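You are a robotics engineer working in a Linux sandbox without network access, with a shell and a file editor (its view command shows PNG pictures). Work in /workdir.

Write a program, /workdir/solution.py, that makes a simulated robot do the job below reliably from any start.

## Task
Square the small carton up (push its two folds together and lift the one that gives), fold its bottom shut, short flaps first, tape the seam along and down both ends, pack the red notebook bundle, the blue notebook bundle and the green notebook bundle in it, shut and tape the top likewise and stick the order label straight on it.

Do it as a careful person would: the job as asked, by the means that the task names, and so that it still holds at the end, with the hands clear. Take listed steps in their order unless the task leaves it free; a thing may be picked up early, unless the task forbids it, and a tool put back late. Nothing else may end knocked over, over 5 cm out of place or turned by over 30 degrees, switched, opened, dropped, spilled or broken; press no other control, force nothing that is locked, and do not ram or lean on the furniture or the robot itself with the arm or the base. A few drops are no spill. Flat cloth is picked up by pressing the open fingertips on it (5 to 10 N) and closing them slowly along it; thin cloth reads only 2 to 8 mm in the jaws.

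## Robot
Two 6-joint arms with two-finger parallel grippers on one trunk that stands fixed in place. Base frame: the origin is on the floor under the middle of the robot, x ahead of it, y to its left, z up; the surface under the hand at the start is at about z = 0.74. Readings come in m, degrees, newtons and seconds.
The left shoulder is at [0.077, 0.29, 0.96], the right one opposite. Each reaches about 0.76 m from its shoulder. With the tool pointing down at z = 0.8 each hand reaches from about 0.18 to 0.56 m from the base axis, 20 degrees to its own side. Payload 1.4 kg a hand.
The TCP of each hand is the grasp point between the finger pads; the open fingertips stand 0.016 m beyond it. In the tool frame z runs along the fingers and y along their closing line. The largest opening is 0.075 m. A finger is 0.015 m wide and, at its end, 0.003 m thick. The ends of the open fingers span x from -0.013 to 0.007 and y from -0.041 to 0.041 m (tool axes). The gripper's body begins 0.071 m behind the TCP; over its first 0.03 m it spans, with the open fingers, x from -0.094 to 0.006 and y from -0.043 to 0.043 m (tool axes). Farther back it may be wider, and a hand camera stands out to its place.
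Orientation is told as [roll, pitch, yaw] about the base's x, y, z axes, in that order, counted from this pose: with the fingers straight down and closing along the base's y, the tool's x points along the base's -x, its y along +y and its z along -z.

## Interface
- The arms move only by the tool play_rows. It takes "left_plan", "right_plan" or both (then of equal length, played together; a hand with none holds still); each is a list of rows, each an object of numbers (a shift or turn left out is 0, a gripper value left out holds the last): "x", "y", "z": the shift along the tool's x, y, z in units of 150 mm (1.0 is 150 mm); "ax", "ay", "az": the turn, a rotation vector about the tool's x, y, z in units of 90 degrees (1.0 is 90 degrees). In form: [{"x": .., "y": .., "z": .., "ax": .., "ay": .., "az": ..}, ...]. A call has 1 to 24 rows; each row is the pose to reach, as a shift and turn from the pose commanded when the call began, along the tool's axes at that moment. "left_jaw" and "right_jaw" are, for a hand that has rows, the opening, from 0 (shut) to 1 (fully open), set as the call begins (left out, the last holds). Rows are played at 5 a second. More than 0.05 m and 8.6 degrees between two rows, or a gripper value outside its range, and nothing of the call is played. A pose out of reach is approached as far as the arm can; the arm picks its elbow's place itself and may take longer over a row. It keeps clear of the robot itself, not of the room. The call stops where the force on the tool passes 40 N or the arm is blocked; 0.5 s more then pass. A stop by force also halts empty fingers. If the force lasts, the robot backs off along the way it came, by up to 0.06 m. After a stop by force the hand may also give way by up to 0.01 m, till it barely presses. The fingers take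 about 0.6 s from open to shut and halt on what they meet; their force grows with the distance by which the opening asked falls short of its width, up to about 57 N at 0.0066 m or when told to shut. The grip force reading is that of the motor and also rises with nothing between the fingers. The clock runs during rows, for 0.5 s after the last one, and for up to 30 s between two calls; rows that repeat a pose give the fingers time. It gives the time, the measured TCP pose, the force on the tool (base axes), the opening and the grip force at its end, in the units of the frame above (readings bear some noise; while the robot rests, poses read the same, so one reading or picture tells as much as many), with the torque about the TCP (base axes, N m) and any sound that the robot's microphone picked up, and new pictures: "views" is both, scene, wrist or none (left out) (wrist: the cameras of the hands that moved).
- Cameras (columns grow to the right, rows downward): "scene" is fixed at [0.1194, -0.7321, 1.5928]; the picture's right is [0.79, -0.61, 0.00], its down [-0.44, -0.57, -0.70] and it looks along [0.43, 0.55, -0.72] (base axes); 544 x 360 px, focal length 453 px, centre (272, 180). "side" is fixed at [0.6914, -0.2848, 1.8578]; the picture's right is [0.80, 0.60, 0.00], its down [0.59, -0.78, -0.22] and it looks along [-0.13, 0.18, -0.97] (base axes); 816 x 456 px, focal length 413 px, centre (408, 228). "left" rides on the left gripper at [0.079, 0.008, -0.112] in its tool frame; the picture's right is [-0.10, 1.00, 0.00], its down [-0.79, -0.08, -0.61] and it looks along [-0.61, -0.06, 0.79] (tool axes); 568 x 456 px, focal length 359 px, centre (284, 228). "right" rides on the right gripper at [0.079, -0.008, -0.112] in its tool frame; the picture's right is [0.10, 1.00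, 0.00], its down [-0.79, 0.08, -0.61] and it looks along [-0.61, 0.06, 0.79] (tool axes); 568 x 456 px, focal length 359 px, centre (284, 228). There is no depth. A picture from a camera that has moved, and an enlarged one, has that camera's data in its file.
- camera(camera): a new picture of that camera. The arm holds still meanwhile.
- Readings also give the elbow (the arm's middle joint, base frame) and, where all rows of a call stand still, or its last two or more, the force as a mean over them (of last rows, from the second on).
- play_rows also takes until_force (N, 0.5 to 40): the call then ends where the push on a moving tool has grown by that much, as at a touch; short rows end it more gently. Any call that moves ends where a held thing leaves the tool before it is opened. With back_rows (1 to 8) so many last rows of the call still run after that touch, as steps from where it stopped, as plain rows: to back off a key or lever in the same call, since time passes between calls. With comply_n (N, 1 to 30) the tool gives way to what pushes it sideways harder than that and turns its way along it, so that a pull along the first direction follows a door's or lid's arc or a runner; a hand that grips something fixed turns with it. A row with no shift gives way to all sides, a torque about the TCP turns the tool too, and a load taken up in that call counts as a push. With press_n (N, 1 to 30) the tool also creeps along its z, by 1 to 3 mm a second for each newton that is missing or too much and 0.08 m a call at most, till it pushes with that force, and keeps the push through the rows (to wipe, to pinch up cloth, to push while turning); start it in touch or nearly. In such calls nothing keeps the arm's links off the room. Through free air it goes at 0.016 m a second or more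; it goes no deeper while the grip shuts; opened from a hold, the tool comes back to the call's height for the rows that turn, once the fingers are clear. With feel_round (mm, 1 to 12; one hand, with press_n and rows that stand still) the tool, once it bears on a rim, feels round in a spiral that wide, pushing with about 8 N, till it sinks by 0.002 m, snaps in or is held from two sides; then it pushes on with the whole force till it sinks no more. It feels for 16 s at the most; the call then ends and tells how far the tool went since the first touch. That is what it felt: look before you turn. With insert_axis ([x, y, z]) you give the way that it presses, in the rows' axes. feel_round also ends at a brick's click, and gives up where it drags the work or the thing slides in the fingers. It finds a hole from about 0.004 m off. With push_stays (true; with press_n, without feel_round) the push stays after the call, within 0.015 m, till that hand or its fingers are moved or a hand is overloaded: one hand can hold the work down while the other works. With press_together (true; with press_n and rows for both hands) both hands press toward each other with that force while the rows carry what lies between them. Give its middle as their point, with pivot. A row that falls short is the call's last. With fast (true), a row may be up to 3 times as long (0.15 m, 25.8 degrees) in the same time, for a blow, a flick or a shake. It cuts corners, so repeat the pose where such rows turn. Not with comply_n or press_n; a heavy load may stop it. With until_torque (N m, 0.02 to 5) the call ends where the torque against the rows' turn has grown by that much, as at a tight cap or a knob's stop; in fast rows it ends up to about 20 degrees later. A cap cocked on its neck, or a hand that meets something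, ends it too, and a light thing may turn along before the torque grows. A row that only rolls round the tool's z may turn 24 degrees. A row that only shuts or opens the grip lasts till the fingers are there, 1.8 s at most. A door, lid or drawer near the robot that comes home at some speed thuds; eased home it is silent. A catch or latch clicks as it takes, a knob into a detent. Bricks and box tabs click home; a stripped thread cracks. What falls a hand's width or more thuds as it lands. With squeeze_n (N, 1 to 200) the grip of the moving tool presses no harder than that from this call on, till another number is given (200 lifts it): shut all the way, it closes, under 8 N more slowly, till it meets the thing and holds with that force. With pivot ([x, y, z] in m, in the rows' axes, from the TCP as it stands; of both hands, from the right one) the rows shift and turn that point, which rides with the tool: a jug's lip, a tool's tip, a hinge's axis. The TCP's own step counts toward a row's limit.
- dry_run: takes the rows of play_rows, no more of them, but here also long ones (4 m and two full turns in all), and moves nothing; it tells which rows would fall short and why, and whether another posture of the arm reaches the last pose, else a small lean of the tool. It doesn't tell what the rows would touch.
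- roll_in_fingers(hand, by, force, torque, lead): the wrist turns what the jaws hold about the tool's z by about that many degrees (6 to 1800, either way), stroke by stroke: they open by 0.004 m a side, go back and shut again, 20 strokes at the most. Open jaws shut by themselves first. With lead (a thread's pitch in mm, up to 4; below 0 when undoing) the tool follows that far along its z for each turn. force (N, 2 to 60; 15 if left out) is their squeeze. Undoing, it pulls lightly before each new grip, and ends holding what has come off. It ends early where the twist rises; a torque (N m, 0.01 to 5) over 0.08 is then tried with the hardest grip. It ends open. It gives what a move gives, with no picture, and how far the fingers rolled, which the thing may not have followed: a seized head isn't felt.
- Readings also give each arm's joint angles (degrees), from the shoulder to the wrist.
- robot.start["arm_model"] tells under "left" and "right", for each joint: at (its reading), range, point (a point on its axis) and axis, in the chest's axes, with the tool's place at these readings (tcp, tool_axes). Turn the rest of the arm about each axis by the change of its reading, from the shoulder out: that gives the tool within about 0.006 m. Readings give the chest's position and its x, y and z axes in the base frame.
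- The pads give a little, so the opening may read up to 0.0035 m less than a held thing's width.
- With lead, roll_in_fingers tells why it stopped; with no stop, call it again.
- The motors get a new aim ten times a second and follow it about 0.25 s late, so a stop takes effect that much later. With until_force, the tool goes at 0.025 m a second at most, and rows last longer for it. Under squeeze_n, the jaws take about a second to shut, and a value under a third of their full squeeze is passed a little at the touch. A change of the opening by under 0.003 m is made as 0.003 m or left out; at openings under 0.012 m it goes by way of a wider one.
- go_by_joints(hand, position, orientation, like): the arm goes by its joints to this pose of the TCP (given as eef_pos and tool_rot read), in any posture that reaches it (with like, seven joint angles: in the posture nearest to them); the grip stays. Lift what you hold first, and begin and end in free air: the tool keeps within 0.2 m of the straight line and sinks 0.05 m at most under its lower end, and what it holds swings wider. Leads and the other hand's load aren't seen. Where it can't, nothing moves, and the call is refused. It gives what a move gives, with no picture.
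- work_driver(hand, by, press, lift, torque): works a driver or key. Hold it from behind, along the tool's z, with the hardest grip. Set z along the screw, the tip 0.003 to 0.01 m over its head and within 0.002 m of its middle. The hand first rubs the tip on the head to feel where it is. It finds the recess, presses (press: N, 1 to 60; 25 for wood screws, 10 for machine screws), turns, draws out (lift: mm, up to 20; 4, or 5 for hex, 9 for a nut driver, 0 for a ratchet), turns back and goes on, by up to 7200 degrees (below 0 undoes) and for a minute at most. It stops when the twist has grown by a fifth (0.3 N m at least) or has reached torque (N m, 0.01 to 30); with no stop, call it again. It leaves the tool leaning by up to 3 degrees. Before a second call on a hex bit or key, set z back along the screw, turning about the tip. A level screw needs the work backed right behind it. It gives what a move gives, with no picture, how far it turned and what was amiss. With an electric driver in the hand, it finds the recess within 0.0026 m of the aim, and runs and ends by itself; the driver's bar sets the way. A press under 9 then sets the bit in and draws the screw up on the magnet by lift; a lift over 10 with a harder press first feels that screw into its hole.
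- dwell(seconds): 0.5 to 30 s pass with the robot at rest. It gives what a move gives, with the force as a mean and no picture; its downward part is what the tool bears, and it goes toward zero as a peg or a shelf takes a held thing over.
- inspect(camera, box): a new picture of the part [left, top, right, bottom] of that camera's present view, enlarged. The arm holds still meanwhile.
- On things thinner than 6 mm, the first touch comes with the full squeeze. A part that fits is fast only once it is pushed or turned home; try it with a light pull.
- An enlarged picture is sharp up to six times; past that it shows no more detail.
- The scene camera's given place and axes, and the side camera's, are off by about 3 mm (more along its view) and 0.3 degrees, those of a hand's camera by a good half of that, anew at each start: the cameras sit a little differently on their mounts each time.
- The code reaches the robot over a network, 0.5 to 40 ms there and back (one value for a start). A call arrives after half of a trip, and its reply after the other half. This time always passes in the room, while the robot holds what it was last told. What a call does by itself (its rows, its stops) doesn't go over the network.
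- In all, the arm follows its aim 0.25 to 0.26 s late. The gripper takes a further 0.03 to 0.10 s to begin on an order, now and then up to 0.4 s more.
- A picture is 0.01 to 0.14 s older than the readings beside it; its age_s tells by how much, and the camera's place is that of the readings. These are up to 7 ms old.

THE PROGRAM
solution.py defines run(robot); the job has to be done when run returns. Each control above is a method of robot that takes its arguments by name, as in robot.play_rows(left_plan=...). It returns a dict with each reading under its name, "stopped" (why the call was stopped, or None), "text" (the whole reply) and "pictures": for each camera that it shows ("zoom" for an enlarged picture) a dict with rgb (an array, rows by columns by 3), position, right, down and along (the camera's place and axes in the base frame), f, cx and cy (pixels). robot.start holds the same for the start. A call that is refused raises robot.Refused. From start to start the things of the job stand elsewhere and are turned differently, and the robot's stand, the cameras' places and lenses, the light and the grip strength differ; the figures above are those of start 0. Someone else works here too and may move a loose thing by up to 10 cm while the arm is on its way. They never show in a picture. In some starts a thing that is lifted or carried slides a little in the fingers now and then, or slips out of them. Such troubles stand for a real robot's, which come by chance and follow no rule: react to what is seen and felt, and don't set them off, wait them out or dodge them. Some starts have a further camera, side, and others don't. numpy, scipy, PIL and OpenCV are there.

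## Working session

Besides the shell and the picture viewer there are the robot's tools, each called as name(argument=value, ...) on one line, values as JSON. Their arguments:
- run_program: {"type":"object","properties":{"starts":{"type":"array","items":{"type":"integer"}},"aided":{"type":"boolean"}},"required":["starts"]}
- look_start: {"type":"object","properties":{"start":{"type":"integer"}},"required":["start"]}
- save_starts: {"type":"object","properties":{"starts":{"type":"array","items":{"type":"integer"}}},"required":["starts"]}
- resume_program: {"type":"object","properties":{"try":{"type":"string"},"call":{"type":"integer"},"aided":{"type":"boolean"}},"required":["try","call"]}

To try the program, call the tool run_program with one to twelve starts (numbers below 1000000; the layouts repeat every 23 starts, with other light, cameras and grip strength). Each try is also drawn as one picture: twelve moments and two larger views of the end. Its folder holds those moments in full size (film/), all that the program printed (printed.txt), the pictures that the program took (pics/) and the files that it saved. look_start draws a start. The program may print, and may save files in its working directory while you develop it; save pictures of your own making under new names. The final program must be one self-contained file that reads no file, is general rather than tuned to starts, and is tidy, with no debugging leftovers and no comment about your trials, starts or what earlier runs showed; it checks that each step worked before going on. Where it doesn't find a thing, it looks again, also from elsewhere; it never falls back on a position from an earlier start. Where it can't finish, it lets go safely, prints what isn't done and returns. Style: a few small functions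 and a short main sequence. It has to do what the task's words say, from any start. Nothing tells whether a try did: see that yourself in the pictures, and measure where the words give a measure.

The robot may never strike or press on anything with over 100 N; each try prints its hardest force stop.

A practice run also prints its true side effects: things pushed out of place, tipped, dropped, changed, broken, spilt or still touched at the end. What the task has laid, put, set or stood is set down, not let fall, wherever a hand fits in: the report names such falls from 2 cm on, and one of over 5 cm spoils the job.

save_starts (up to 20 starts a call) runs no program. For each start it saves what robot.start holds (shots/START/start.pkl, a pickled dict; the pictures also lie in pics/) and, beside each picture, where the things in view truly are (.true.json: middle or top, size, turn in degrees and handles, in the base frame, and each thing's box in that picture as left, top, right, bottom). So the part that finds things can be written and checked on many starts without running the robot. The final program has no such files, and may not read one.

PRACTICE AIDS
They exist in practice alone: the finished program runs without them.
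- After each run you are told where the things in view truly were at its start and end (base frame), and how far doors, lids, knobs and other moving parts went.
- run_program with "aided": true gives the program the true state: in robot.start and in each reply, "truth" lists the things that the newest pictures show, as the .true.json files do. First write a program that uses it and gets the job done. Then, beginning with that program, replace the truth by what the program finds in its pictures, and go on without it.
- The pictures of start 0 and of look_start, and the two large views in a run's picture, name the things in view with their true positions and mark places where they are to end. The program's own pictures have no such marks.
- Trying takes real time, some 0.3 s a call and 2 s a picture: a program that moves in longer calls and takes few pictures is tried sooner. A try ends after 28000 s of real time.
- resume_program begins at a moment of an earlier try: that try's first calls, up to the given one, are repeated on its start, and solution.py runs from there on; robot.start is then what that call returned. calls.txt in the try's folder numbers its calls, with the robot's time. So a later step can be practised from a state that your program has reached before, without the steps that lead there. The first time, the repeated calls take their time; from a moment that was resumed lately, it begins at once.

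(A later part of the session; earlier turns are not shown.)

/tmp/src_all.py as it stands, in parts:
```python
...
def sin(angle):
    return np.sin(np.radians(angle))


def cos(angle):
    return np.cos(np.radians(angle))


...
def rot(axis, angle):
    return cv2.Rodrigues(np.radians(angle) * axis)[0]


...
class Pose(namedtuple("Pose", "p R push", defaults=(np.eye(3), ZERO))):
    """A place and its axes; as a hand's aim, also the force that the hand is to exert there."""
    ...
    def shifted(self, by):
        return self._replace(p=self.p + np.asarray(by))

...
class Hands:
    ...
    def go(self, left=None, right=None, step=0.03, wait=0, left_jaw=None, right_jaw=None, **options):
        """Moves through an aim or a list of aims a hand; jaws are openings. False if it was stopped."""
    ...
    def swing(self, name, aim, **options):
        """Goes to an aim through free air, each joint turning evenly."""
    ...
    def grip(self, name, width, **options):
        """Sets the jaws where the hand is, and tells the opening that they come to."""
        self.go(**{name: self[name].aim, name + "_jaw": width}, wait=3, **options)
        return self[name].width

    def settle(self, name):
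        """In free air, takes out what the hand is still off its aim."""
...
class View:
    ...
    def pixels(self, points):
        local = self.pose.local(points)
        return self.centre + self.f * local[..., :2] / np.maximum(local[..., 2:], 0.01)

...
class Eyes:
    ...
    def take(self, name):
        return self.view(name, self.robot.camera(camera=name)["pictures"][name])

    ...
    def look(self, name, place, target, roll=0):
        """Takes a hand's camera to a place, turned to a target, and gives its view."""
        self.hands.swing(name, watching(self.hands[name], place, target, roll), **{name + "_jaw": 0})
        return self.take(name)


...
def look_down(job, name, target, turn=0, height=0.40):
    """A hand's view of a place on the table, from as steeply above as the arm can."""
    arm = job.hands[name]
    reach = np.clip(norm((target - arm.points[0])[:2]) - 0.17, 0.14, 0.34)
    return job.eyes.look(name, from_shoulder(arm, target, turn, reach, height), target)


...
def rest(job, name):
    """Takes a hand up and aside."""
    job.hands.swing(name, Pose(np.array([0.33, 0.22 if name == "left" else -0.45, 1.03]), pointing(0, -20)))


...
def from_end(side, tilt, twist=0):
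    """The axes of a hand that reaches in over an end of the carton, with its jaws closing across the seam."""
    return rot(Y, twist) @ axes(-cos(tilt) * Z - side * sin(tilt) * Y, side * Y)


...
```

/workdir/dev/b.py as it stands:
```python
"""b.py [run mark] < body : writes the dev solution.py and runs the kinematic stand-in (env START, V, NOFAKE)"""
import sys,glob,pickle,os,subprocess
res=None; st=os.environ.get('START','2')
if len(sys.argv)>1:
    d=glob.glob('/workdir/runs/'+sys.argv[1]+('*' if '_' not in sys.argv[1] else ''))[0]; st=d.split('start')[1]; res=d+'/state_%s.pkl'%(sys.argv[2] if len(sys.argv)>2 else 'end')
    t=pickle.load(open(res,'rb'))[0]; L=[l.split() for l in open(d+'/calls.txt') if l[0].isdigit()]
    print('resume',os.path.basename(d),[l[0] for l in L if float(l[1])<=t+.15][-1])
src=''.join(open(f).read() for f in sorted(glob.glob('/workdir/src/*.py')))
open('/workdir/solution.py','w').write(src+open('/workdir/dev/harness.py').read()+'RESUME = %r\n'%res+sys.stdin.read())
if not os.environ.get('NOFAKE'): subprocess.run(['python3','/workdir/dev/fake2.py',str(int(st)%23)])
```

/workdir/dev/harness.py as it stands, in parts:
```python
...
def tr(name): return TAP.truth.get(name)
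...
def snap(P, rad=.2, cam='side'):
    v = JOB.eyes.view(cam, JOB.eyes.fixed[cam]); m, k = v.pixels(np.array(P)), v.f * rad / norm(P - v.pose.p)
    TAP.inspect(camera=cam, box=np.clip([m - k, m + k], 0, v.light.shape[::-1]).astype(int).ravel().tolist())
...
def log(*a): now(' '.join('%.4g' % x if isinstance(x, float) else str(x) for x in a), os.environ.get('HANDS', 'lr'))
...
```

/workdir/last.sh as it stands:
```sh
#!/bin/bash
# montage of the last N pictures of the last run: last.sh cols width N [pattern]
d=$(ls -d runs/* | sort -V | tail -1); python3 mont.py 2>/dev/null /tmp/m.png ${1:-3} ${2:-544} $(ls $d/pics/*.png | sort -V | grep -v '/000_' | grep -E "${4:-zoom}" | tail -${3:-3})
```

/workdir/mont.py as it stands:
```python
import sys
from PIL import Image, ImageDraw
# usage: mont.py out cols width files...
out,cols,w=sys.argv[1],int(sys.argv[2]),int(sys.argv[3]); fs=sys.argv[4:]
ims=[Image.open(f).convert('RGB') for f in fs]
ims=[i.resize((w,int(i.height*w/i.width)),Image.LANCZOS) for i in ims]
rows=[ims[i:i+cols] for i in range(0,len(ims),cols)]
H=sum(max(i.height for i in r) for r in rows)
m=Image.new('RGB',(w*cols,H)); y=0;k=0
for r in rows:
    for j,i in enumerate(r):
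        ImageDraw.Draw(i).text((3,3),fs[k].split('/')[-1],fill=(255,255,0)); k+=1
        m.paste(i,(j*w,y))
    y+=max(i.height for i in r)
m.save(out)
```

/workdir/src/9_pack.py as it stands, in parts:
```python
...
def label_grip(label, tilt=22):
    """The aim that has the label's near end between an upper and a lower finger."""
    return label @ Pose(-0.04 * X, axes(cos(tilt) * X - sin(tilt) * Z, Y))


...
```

resume_program(try="069_start5", call=550, aided=true)

```text
start 5: the program ran to its end; ended at 898 s after 31 calls; force stops 0; side effects: order label is still touched; picture: runs/070_start5/film.png
truly, at the start (base frame, m): small carton middle [0.47, -0.159, 0.742], turned -86.0 degrees; notebook bundle middle [0.351, 0.031, 0.786], turned 10.0 degrees; small carton inside top [0.421, -0.162, 0.823], turned -86.0 degrees; notebook bundle middle [0.39, 0.181, 0.786], turned -175.0 degrees; notebook bundle middle [0.502, 0.194, 0.786], turned -68.0 degrees; order label middle [0.552, 0.049, 0.815], turned -72.0 degrees; small carton left bottom flap middle [0.376, -0.135, 0.748], turned to 0.0 degrees (shut 90.0, open 0.0); small carton front bottom flap middle [0.374, -0.166, 0.742], turned to 0.0 degrees (shut 90.0, open 0.0); small carton left wall middle [0.468, -0.129, 0.748], turned to 2.0 degrees (shut 90.0, open 0.0); small carton back bottom flap middle [0.385, -0.325, 0.751], turned to 0.0 degrees (shut 90.0, open 0.0); small carton right bottom flap middle [0.391, -0.355, 0.745], turned to -0.0 degrees (shut 90.0, open 0.0); small carton left top flap middle [0.56, -0.122, 0.748], turned to 0.0 degrees (shut 90.0, open 0.0); small carton back wall middle [0.482, -0.318, 0.751], turned to 178.0 degrees (shut 90.0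, open 0.0); small carton front top flap middle [0.566, -0.152, 0.742], turned to 0.0 degrees (shut 90.0, open 0.0); small carton right wall middle [0.484, -0.348, 0.745], turned to 2.0 degrees (shut 90.0, open 0.0); label feeder middle [0.576, 0.057, 0.777], turned -72.0 degrees
truly, at the end (base frame, m): small carton middle [0.532, -0.242, 0.797], turned -74.0 degrees; notebook bundle middle [0.471, -0.323, 0.793], turned 105.0 degrees; small carton inside top [0.453, -0.264, 0.748], turned -74.0 degrees; notebook bundle middle [0.449, -0.266, 0.79], turned -73.0 degrees; notebook bundle middle [0.436, -0.21, 0.793], turned -75.0 degrees; order label middle [0.506, 0.034, 0.922], turned -73.0 degrees; label feeder middle [0.576, 0.057, 0.777], turned -72.0 degrees; small carton left wall middle [0.423, -0.158, 0.797], turned to 89.1 degrees (shut 90.0, open 0.0); small carton left top flap middle [0.435, -0.197, 0.849], turned to 89.9 degrees (shut 90.0, open 0.0); small carton right top flap middle [0.472, -0.334, 0.849], turned to 89.9 degrees (shut 90.0, open 0.0); small carton back top flap middle [0.414, -0.278, 0.853], turned to 90.2 degrees (shut 90.0, open 0.0); small carton front top flap middle [0.493, -0.253, 0.853], turned to 90.2 degrees (shut 90.0, open 0.0); small carton back wall middle [0.375, -0.289, 0.797], turned to 90.9 degrees (shut 90.0, open 0.0); small carton left bottom flap middle [0.435, -0.197, 0.745], turned to 89.7 degrees (shut 90.0, open 0.0); small carton right wall middle [0.484, -0.373, 0.797], turned to 89.1 degrees (shut 90.0, open 0.0); red tape gun middle [0.355, -0.646, 0.769], turned 20.0 degrees
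truly, parts that move: small carton left bottom flap turns from 90 (shut) to 0 (open) degrees: 0 at the start, 0 to 89.8 on the way, 89.7 at the end; small carton front bottom flap turns from 90 (shut) to 0 (open) degrees: 0 at the start, 0 to 0 on the way, 0 at the end; small carton left wall turns from 90 (shut) to 0 (open) degrees: 2 at the start, 2 to 89.2 on the way, 89.1 at the end; small carton back bottom flap turns from 90 (shut) to 0 (open) degrees: 0 at the start, 0 to 90.1 on the way, 90 at the end; small carton right bottom flap turns from 90 (shut) to 0 (open) degrees: -0 at the start, -0 to 89.9 on the way, 89.7 at the end; small carton left top flap turns from 90 (shut) to 0 (open) degrees: 0 at the start, 0 to 95.7 on the way, 89.9 at the end; small carton back wall turns from 90 (shut) to 0 (open) degrees: 178 at the start, 90.8 to 178 on the way, 90.9 at the end; small carton front top flap turns from 90 (shut) to 0 (open) degrees: 0 at the start, -0.2 to 90.3 on the way, 90.2 at the end
turned kbf=90 ktf=90 ftf=90 lbf=89 ltf=89 lw=89 rbf=89 rtf=89 [ 0.454 -0.266  0.797] (16.0, 90) l [ 0.444 -0.142  0.826] e[ 1.  4. -1.] F[-3.  6.  0.] r [ 0.376 -0.389  0.829] e[0. 7. 2.] F[-2.  2.  0.]
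  find_carton 878s (0.452 -0.264 15.0) skew 3.5 sure 0.97 true [ 0.454 -0.266  0.797] [16.0] kbf=90 ktf=90 ftf=90 lbf=89 ltf=89 lw=89 rtf=89
  seek 882s order label (0.556 0.054 18.3)
grip 0.0001 ktf=90 ftf=90 lbf=89 ltf=89 lw=89 rtf=89 [ 0.454 -0.266  0.797] (16.0, 90) l [0.519 0.042 0.822] e[1. 0. 7.] F[-1. -2.  2.] r [ 0.331 -0.448  1.028] e[ 1.  2. -2.] F[ 2. -2.  3.]
{'name': 'order label', 'centre': [0.506, 0.034, 0.922], 'size': [0.076, 0.114, 0.0], 'yaw': -73.0, 'tilt': 36, 'foot_top_z': [0.891, 0.952]} [0.478 0.03  0.948] 0.0001 snap
```

```bash
cd /workdir && ./last.sh 3 530 6 'zoom|left'
```

```text
(no output)
```

View /tmp/m.png

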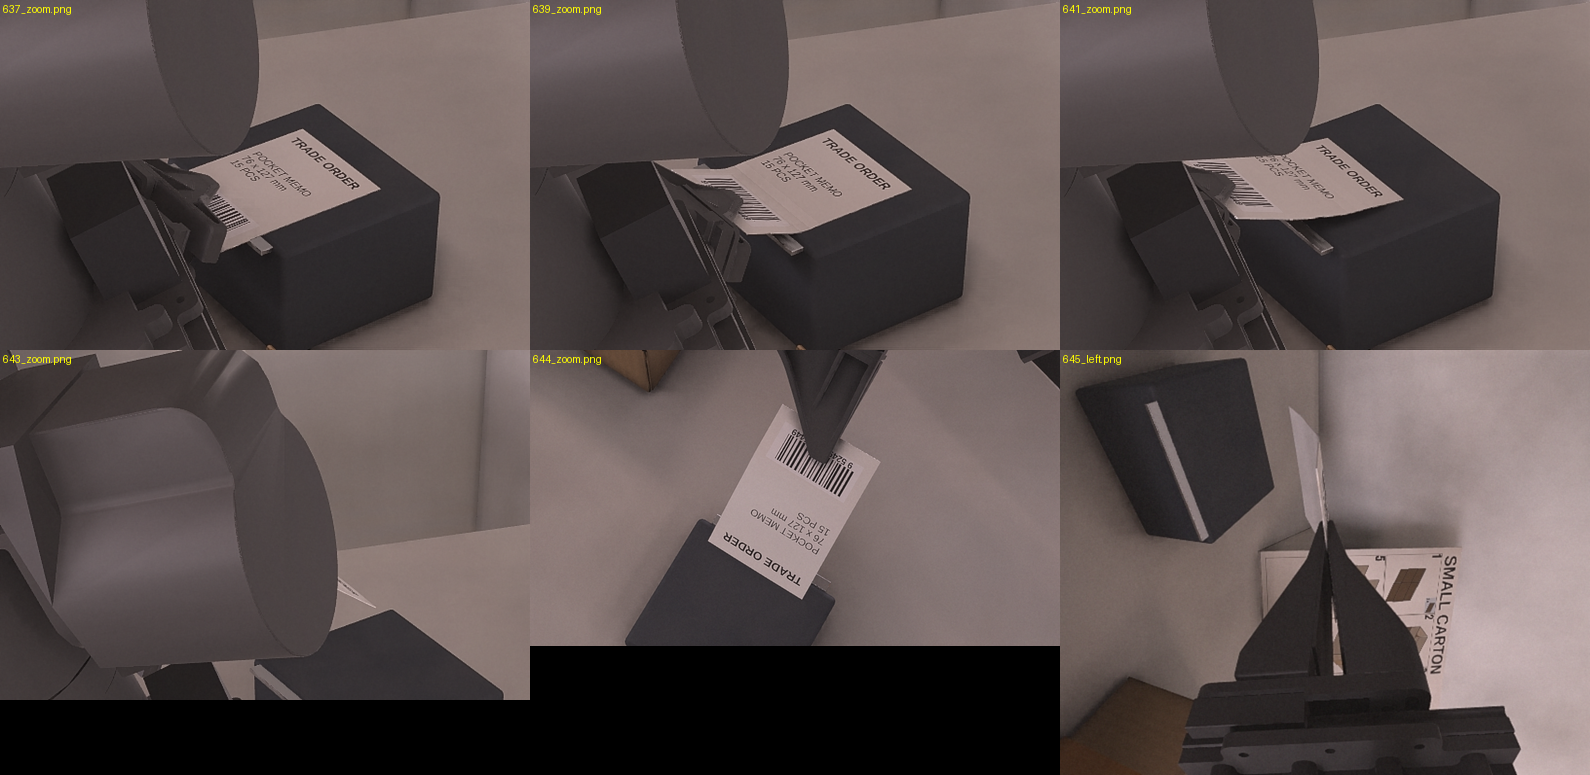

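```bash
cd /workdir && cat >> src/9_pack.py <<'E'


def on_label(spot, along, force=0.0, height=0.004):
    return spot @ Pose(np.array([along, 0, height]), rot(Z, 90) @ from_end(-1, 25), -force * Z)


def stick_label(job, spot):
    """Lays the label on from its free end, holds it down with the right hand, lets go of it and rubs it on."""
    hands = job.hands

    def laid(angle):
        return label_grip(spot @ Pose(0.097 * np.array([1 - cos(angle), 0, sin(angle)])))

    hands.swing("left", laid(38).shifted(0.04 * Z))
    hands.go(left=laid(38).shifted(0.012 * Z))
    hands.settle("left")
    hands.go(left=[laid(angle) for angle in (38, 28, 18, 7)], step=0.005)
    log('laid', tr('order label')); snap(spot.p, .1, 'scene')
    hands.swing("right", on_label(spot, 0.04, 0, 0.06), right_jaw=0.04)
    hands.go(right=[on_label(spot, 0.04), on_label(spot, 0.04, 6), on_label(spot, 0.005, 6)], step=0.008)
    log('held', tr('order label')); snap(spot.p, .1, 'scene')
    hands.grip("left", 0.012)
    snap(spot.p, .1, 'scene')
    hands.go(left=laid(7).shifted(spot.R @ [-0.05, 0, 0.005]), step=0.004)
    log('off', tr('order label')); snap(spot.p, .1, 'scene')
    hands.go(left=laid(7).shifted(spot.R @ [-0.14, 0, 0.08]))
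    hands.go(right=[on_label(spot, along, 6) for along in (-0.06, 0.06)] + [on_label(spot, 0.06, 0, 0.015)], step=0.008)
    hands.go(right=on_label(spot, 0, 0, 0.015), right_jaw=0)
    hands.go(right=[on_label(spot, along, 6) for along in (0, -0.06, 0.06)] + [on_label(spot, 0.06, 0, 0.08)], step=0.008)
    log('rubbed', tr('order label'))
E
cat > /tmp/body.py <<'E'
def body(job):
    spot=job.carton@Pose(.115*Z,rot(Z,-90)); stick_label(job,spot); rest(job,'left'); look_down(job,'right',spot.p); rest(job,'right'); snap(spot.p,.1,'scene'); print(tr('order label'),job.hands.heard)
E
python3 dev/b.py 070 < /tmp/body.py
```

```text
fake 5 t=50
resume 070_start5 581
```

resume_program(try="070_start5", call=581, aided=true)

```text
start 5: the program ran to its end; ended at 950 s after 25 calls; force stops 0; side effects: none; picture: runs/071_start5/film.png
truly, at the start (base frame, m): small carton middle [0.47, -0.159, 0.742], turned -86.0 degrees; notebook bundle middle [0.351, 0.031, 0.786], turned 10.0 degrees; small carton inside top [0.421, -0.162, 0.823], turned -86.0 degrees; notebook bundle middle [0.39, 0.181, 0.786], turned -175.0 degrees; notebook bundle middle [0.502, 0.194, 0.786], turned -68.0 degrees; order label middle [0.552, 0.049, 0.815], turned -72.0 degrees; small carton left bottom flap middle [0.376, -0.135, 0.748], turned to 0.0 degrees (shut 90.0, open 0.0); small carton front bottom flap middle [0.374, -0.166, 0.742], turned to 0.0 degrees (shut 90.0, open 0.0); small carton left wall middle [0.468, -0.129, 0.748], turned to 2.0 degrees (shut 90.0, open 0.0); small carton back bottom flap middle [0.385, -0.325, 0.751], turned to 0.0 degrees (shut 90.0, open 0.0); small carton right bottom flap middle [0.391, -0.355, 0.745], turned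 to -0.0 degrees (shut 90.0, open 0.0); small carton left top flap middle [0.56, -0.122, 0.748], turned to 0.0 degrees (shut 90.0, open 0.0); small carton back wall middle [0.482, -0.318, 0.751], turned to 178.0 degrees (shut 90.0, open 0.0); small carton front top flap middle [0.566, -0.152, 0.742], turned to 0.0 degrees (shut 90.0, open 0.0); small carton right wall middle [0.484, -0.348, 0.745], turned to 2.0 degrees (shut 90.0, open 0.0); label feeder middle [0.576, 0.057, 0.777], turned -72.0 degrees
truly, at the end (base frame, m): small carton middle [0.533, -0.251, 0.797], turned -76.0 degrees; small carton inside top [0.454, -0.27, 0.748], turned -76.0 degrees; order label middle [0.45, -0.276, 0.856], turned -168.0 degrees; small carton right top flap middle [0.471, -0.341, 0.849], turned to 89.9 degrees (shut 90.0, open 0.0); small carton back top flap middle [0.414, -0.282, 0.853], turned to 90.2 degrees (shut 90.0, open 0.0); small carton back wall middle [0.375, -0.292, 0.797], turned to 90.9 degrees (shut 90.0, open 0.0); small carton right wall middle [0.481, -0.38, 0.797], turned to 89.1 degrees (shut 90.0, open 0.0); small carton front top flap middle [0.494, -0.261, 0.853], turned to 90.2 degrees (shut 90.0, open 0.0); small carton left top flap middle [0.437, -0.202, 0.849], turned to 89.9 degrees (shut 90.0, open 0.0); red tape gun middle [0.355, -0.646, 0.769], turned 20.0 degrees; small carton left wall middle [0.427, -0.163, 0.797], turned to 89.1 degrees (shut 90.0, open 0.0); parts bin middle [0.22, 0.59, 1.093], turned 0.0 degrees; label feeder middle [0.576, 0.057, 0.777], turned -72.0 degrees; small carton left bottom flap middle [0.437, -0.202, 0.745], turned to 89.7 degrees (shut 90.0, open 0.0)
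truly, parts that move: small carton left bottom flap turns from 90 (shut) to 0 (open) degrees: 0 at the start, 0 to 89.7 on the way, 89.7 at the end; small carton front bottom flap turns from 90 (shut) to 0 (open) degrees: 0 at the start, 0 to 0 on the way, 0 at the end; small carton left wall turns from 90 (shut) to 0 (open) degrees: 2 at the start, 2 to 89.1 on the way, 89.1 at the end; small carton back bottom flap turns from 90 (shut) to 0 (open) degrees: 0 at the start, 0 to 90 on the way, 90 at the end; small carton right bottom flap turns from 90 (shut) to 0 (open) degrees: -0 at the start, -0 to -0 on the way, -0 at the end; small carton left top flap turns from 90 (shut) to 0 (open) degrees: 0 at the start, 0 to 89.9 on the way, 89.9 at the end; small carton back wall turns from 90 (shut) to 0 (open) degrees: 178 at the start, 90.9 to 178 on the way, 90.9 at the end; small carton front top flap turns from 90 (shut) to 0 (open) degrees: 0 at the start, 0 to 90.2 on the way, 90.2 at the end
laid {'name': 'order label', 'centre': [0.45, -0.271, 0.862], 'size': [0.076, 0.114, 0.0], 'yaw': -166.0, 'tilt': 1, 'foot_top_z': [0.855, 0.87]} kbf=90 ktf=90 ftf=90 lbf=89 ltf=89 lw=89 rtf=89 [ 0.454 -0.266  0.797] (16.0, 90) l [ 0.441 -0.228  0.867] e[-1. -2.  1.] F[ 0. -0.  2.] r [ 0.331 -0.448  1.028] e[ 1.  2. -2.] F[ 3. -2.  2.]
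held {'name': 'order label', 'centre': [0.45, -0.271, 0.862], 'size': [0.076, 0.114, 0.0], 'yaw': -166.0, 'tilt': 0, 'foot_top_z': [0.855, 0.87]} kbf=90 ktf=90 ftf=90 lbf=89 ltf=89 lw=89 rtf=89 [ 0.453 -0.266  0.797] (16.0, 90) l [ 0.441 -0.228  0.867] e[-1. -2.  0.] F[ 0. -2.  2.] r [ 0.463 -0.29   0.859] e[  9. -21.  -0.] F[ 4. -5.  7.]
off {'name': 'order label', 'centre': [0.449, -0.27, 0.856], 'size': [0.076, 0.114, 0.0], 'yaw': -166.0, 'tilt': 0, 'foot_top_z': [0.855, 0.857]} kbf=90 ktf=90 ftf=90 lbf=89 ltf=89 lw=89 rtf=89 [ 0.453 -0.265  0.797] (16.0, 90) l [ 0.428 -0.181  0.869] e[-1. -3. -3.] F[ 2. -4. -1.] r [ 0.463 -0.289  0.859] e[  9. -20.  -0.] F[ 5. -5.  7.]
rubbed {'name': 'order label', 'centre': [0.45, -0.276, 0.856], 'size': [0.076, 0.114, 0.0], 'yaw': -168.0, 'tilt': 0, 'foot_top_z': [0.855, 0.857]} kbf=90 ktf=90 ftf=90 lbf=89 ltf=89 lw=89 rtf=89 [ 0.454 -0.272  0.797] (14.0, 90) l [ 0.406 -0.09   0.94 ] e[ 0.  1. -6.] F[ 1. -4. -3.] r [ 0.466 -0.325  0.933] e[-2. -3. -2.] F[-1. -0. -3.]
{'name': 'order label', 'centre': [0.45, -0.276, 0.856], 'size': [0.076, 0.114, 0.0], 'yaw': -168.0, 'tilt': 0, 'foot_top_z': [0.855, 0.857]} snap
```

```bash
cd /workdir && ./last.sh 3 530 6 'zoom|right'
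```

```text
(no output)
```

View /tmp/m.png

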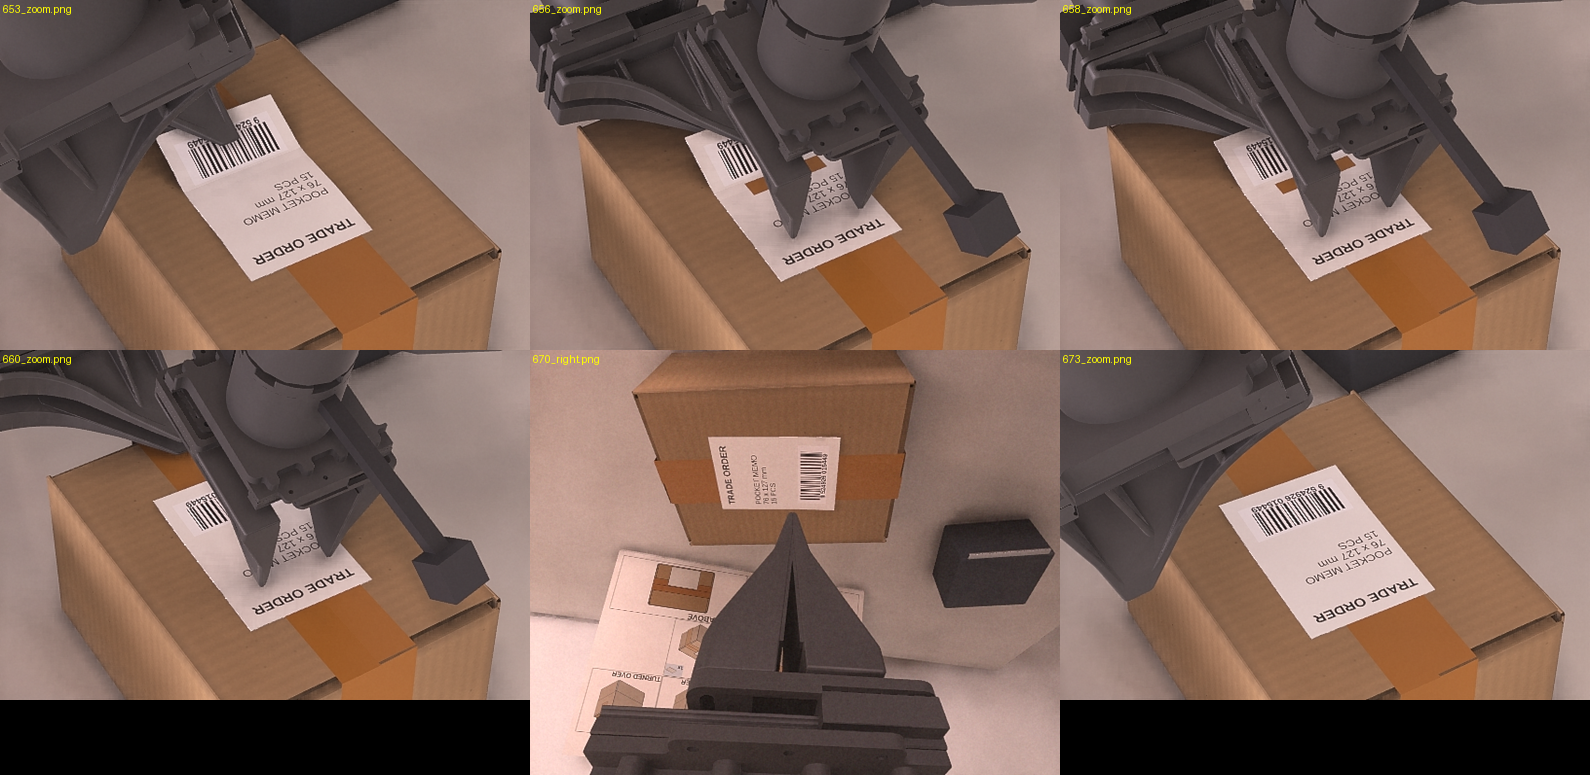

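```bash
cd /workdir && cat > /tmp/body.py <<'E'
def body(job):
    T=np.array([.80,-.33,.83]); job.eyes.look('right',np.array([.47,-.36,1.1]),T); v=job.eyes.take('right'); m=v.pixels(T)
    TAP.inspect(camera='right',box=np.clip([m-[210,150],m+[210,150]],0,[568,456]).astype(int).ravel().tolist())
E
python3 dev/b.py 071 < /tmp/body.py
```

```text
CRASH AttributeError("'NoneType' object has no attribute 'pixels'") [(79, "with contextlib.redirect_stdout(out): S['run'](F)"), (1396, 'try: body(JOB)'), (1442, "T=np.array([.80,-.33,.83]); job.eyes.look('right',np.array([.47,-.36,1.1]),T); v")]
fake 5 t=3
resume 071_start5 606
```

resume_program(try="071_start5", call=606)

```text
start 5: the program ran to its end; ended at 954 s after 4 calls; force stops 0; side effects: none; picture: runs/072_start5/film.png
truly, at the start (base frame, m): small carton middle [0.47, -0.159, 0.742], turned -86.0 degrees; notebook bundle middle [0.351, 0.031, 0.786], turned 10.0 degrees; small carton inside top [0.421, -0.162, 0.823], turned -86.0 degrees; notebook bundle middle [0.39, 0.181, 0.786], turned -175.0 degrees; notebook bundle middle [0.502, 0.194, 0.786], turned -68.0 degrees; order label middle [0.552, 0.049, 0.815], turned -72.0 degrees; small carton left bottom flap middle [0.376, -0.135, 0.748], turned to 0.0 degrees (shut 90.0, open 0.0); small carton front bottom flap middle [0.374, -0.166, 0.742], turned to 0.0 degrees (shut 90.0, open 0.0); small carton left wall middle [0.468, -0.129, 0.748], turned to 2.0 degrees (shut 90.0, open 0.0); small carton back bottom flap middle [0.385, -0.325, 0.751], turned to 0.0 degrees (shut 90.0, open 0.0); small carton right bottom flap middle [0.391, -0.355, 0.745], turned to -0.0 degrees (shut 90.0, open 0.0); small carton left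 top flap middle [0.56, -0.122, 0.748], turned to 0.0 degrees (shut 90.0, open 0.0); small carton back wall middle [0.482, -0.318, 0.751], turned to 178.0 degrees (shut 90.0, open 0.0); small carton front top flap middle [0.566, -0.152, 0.742], turned to 0.0 degrees (shut 90.0, open 0.0); small carton right wall middle [0.484, -0.348, 0.745], turned to 2.0 degrees (shut 90.0, open 0.0); label feeder middle [0.576, 0.057, 0.777], turned -72.0 degrees
truly, at the end (base frame, m): small carton middle [0.533, -0.251, 0.797], turned -76.0 degrees; order label middle [0.45, -0.276, 0.856], turned -168.0 degrees; small carton right top flap middle [0.471, -0.341, 0.849], turned to 89.9 degrees (shut 90.0, open 0.0); small carton front top flap middle [0.494, -0.261, 0.853], turned to 90.2 degrees (shut 90.0, open 0.0); small carton back top flap middle [0.414, -0.282, 0.853], turned to 90.2 degrees (shut 90.0, open 0.0); small carton right wall middle [0.481, -0.38, 0.797], turned to 89.1 degrees (shut 90.0, open 0.0); small carton left top flap middle [0.437, -0.202, 0.849], turned to 89.9 degrees (shut 90.0, open 0.0); leaflet middle [0.807, -0.292, 0.873], turned -92.0 degrees; small carton back wall middle [0.375, -0.292, 0.797], turned to 90.9 degrees (shut 90.0, open 0.0); small carton left wall middle [0.427, -0.163, 0.797], turned to 89.1 degrees (shut 90.0, open 0.0); small carton left bottom flap middle [0.437, -0.202, 0.745], turned to 89.7 degrees (shut 90.0, open 0.0); parts bin middle [0.22, 0.59, 1.093], turned 0.0 degrees; label feeder middle [0.576, 0.057, 0.777], turned -72.0 degrees; red tape gun middle [0.355, -0.646, 0.769], turned 20.0 degrees
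truly, parts that move: small carton left bottom flap turns from 90 (shut) to 0 (open) degrees: 0 at the start, 0 to 89.7 on the way, 89.7 at the end; small carton front bottom flap turns from 90 (shut) to 0 (open) degrees: 0 at the start, 0 to 0 on the way, 0 at the end; small carton left wall turns from 90 (shut) to 0 (open) degrees: 2 at the start, 2 to 89.1 on the way, 89.1 at the end; small carton back bottom flap turns from 90 (shut) to 0 (open) degrees: 0 at the start, 0 to 0 on the way, 0 at the end; small carton right bottom flap turns from 90 (shut) to 0 (open) degrees: -0 at the start, -0 to -0 on the way, -0 at the end; small carton left top flap turns from 90 (shut) to 0 (open) degrees: 0 at the start, 0 to 89.9 on the way, 89.9 at the end; small carton back wall turns from 90 (shut) to 0 (open) degrees: 178 at the start, 90.9 to 178 on the way, 90.9 at the end; small carton front top flap turns from 90 (shut) to 0 (open) degrees: 0 at the start, 0 to 90.2 on the way, 90.2 at the end
```

```bash
cd /workdir && ./last.sh 1 1100 1 'zoom'
```

```text
(no output)
```

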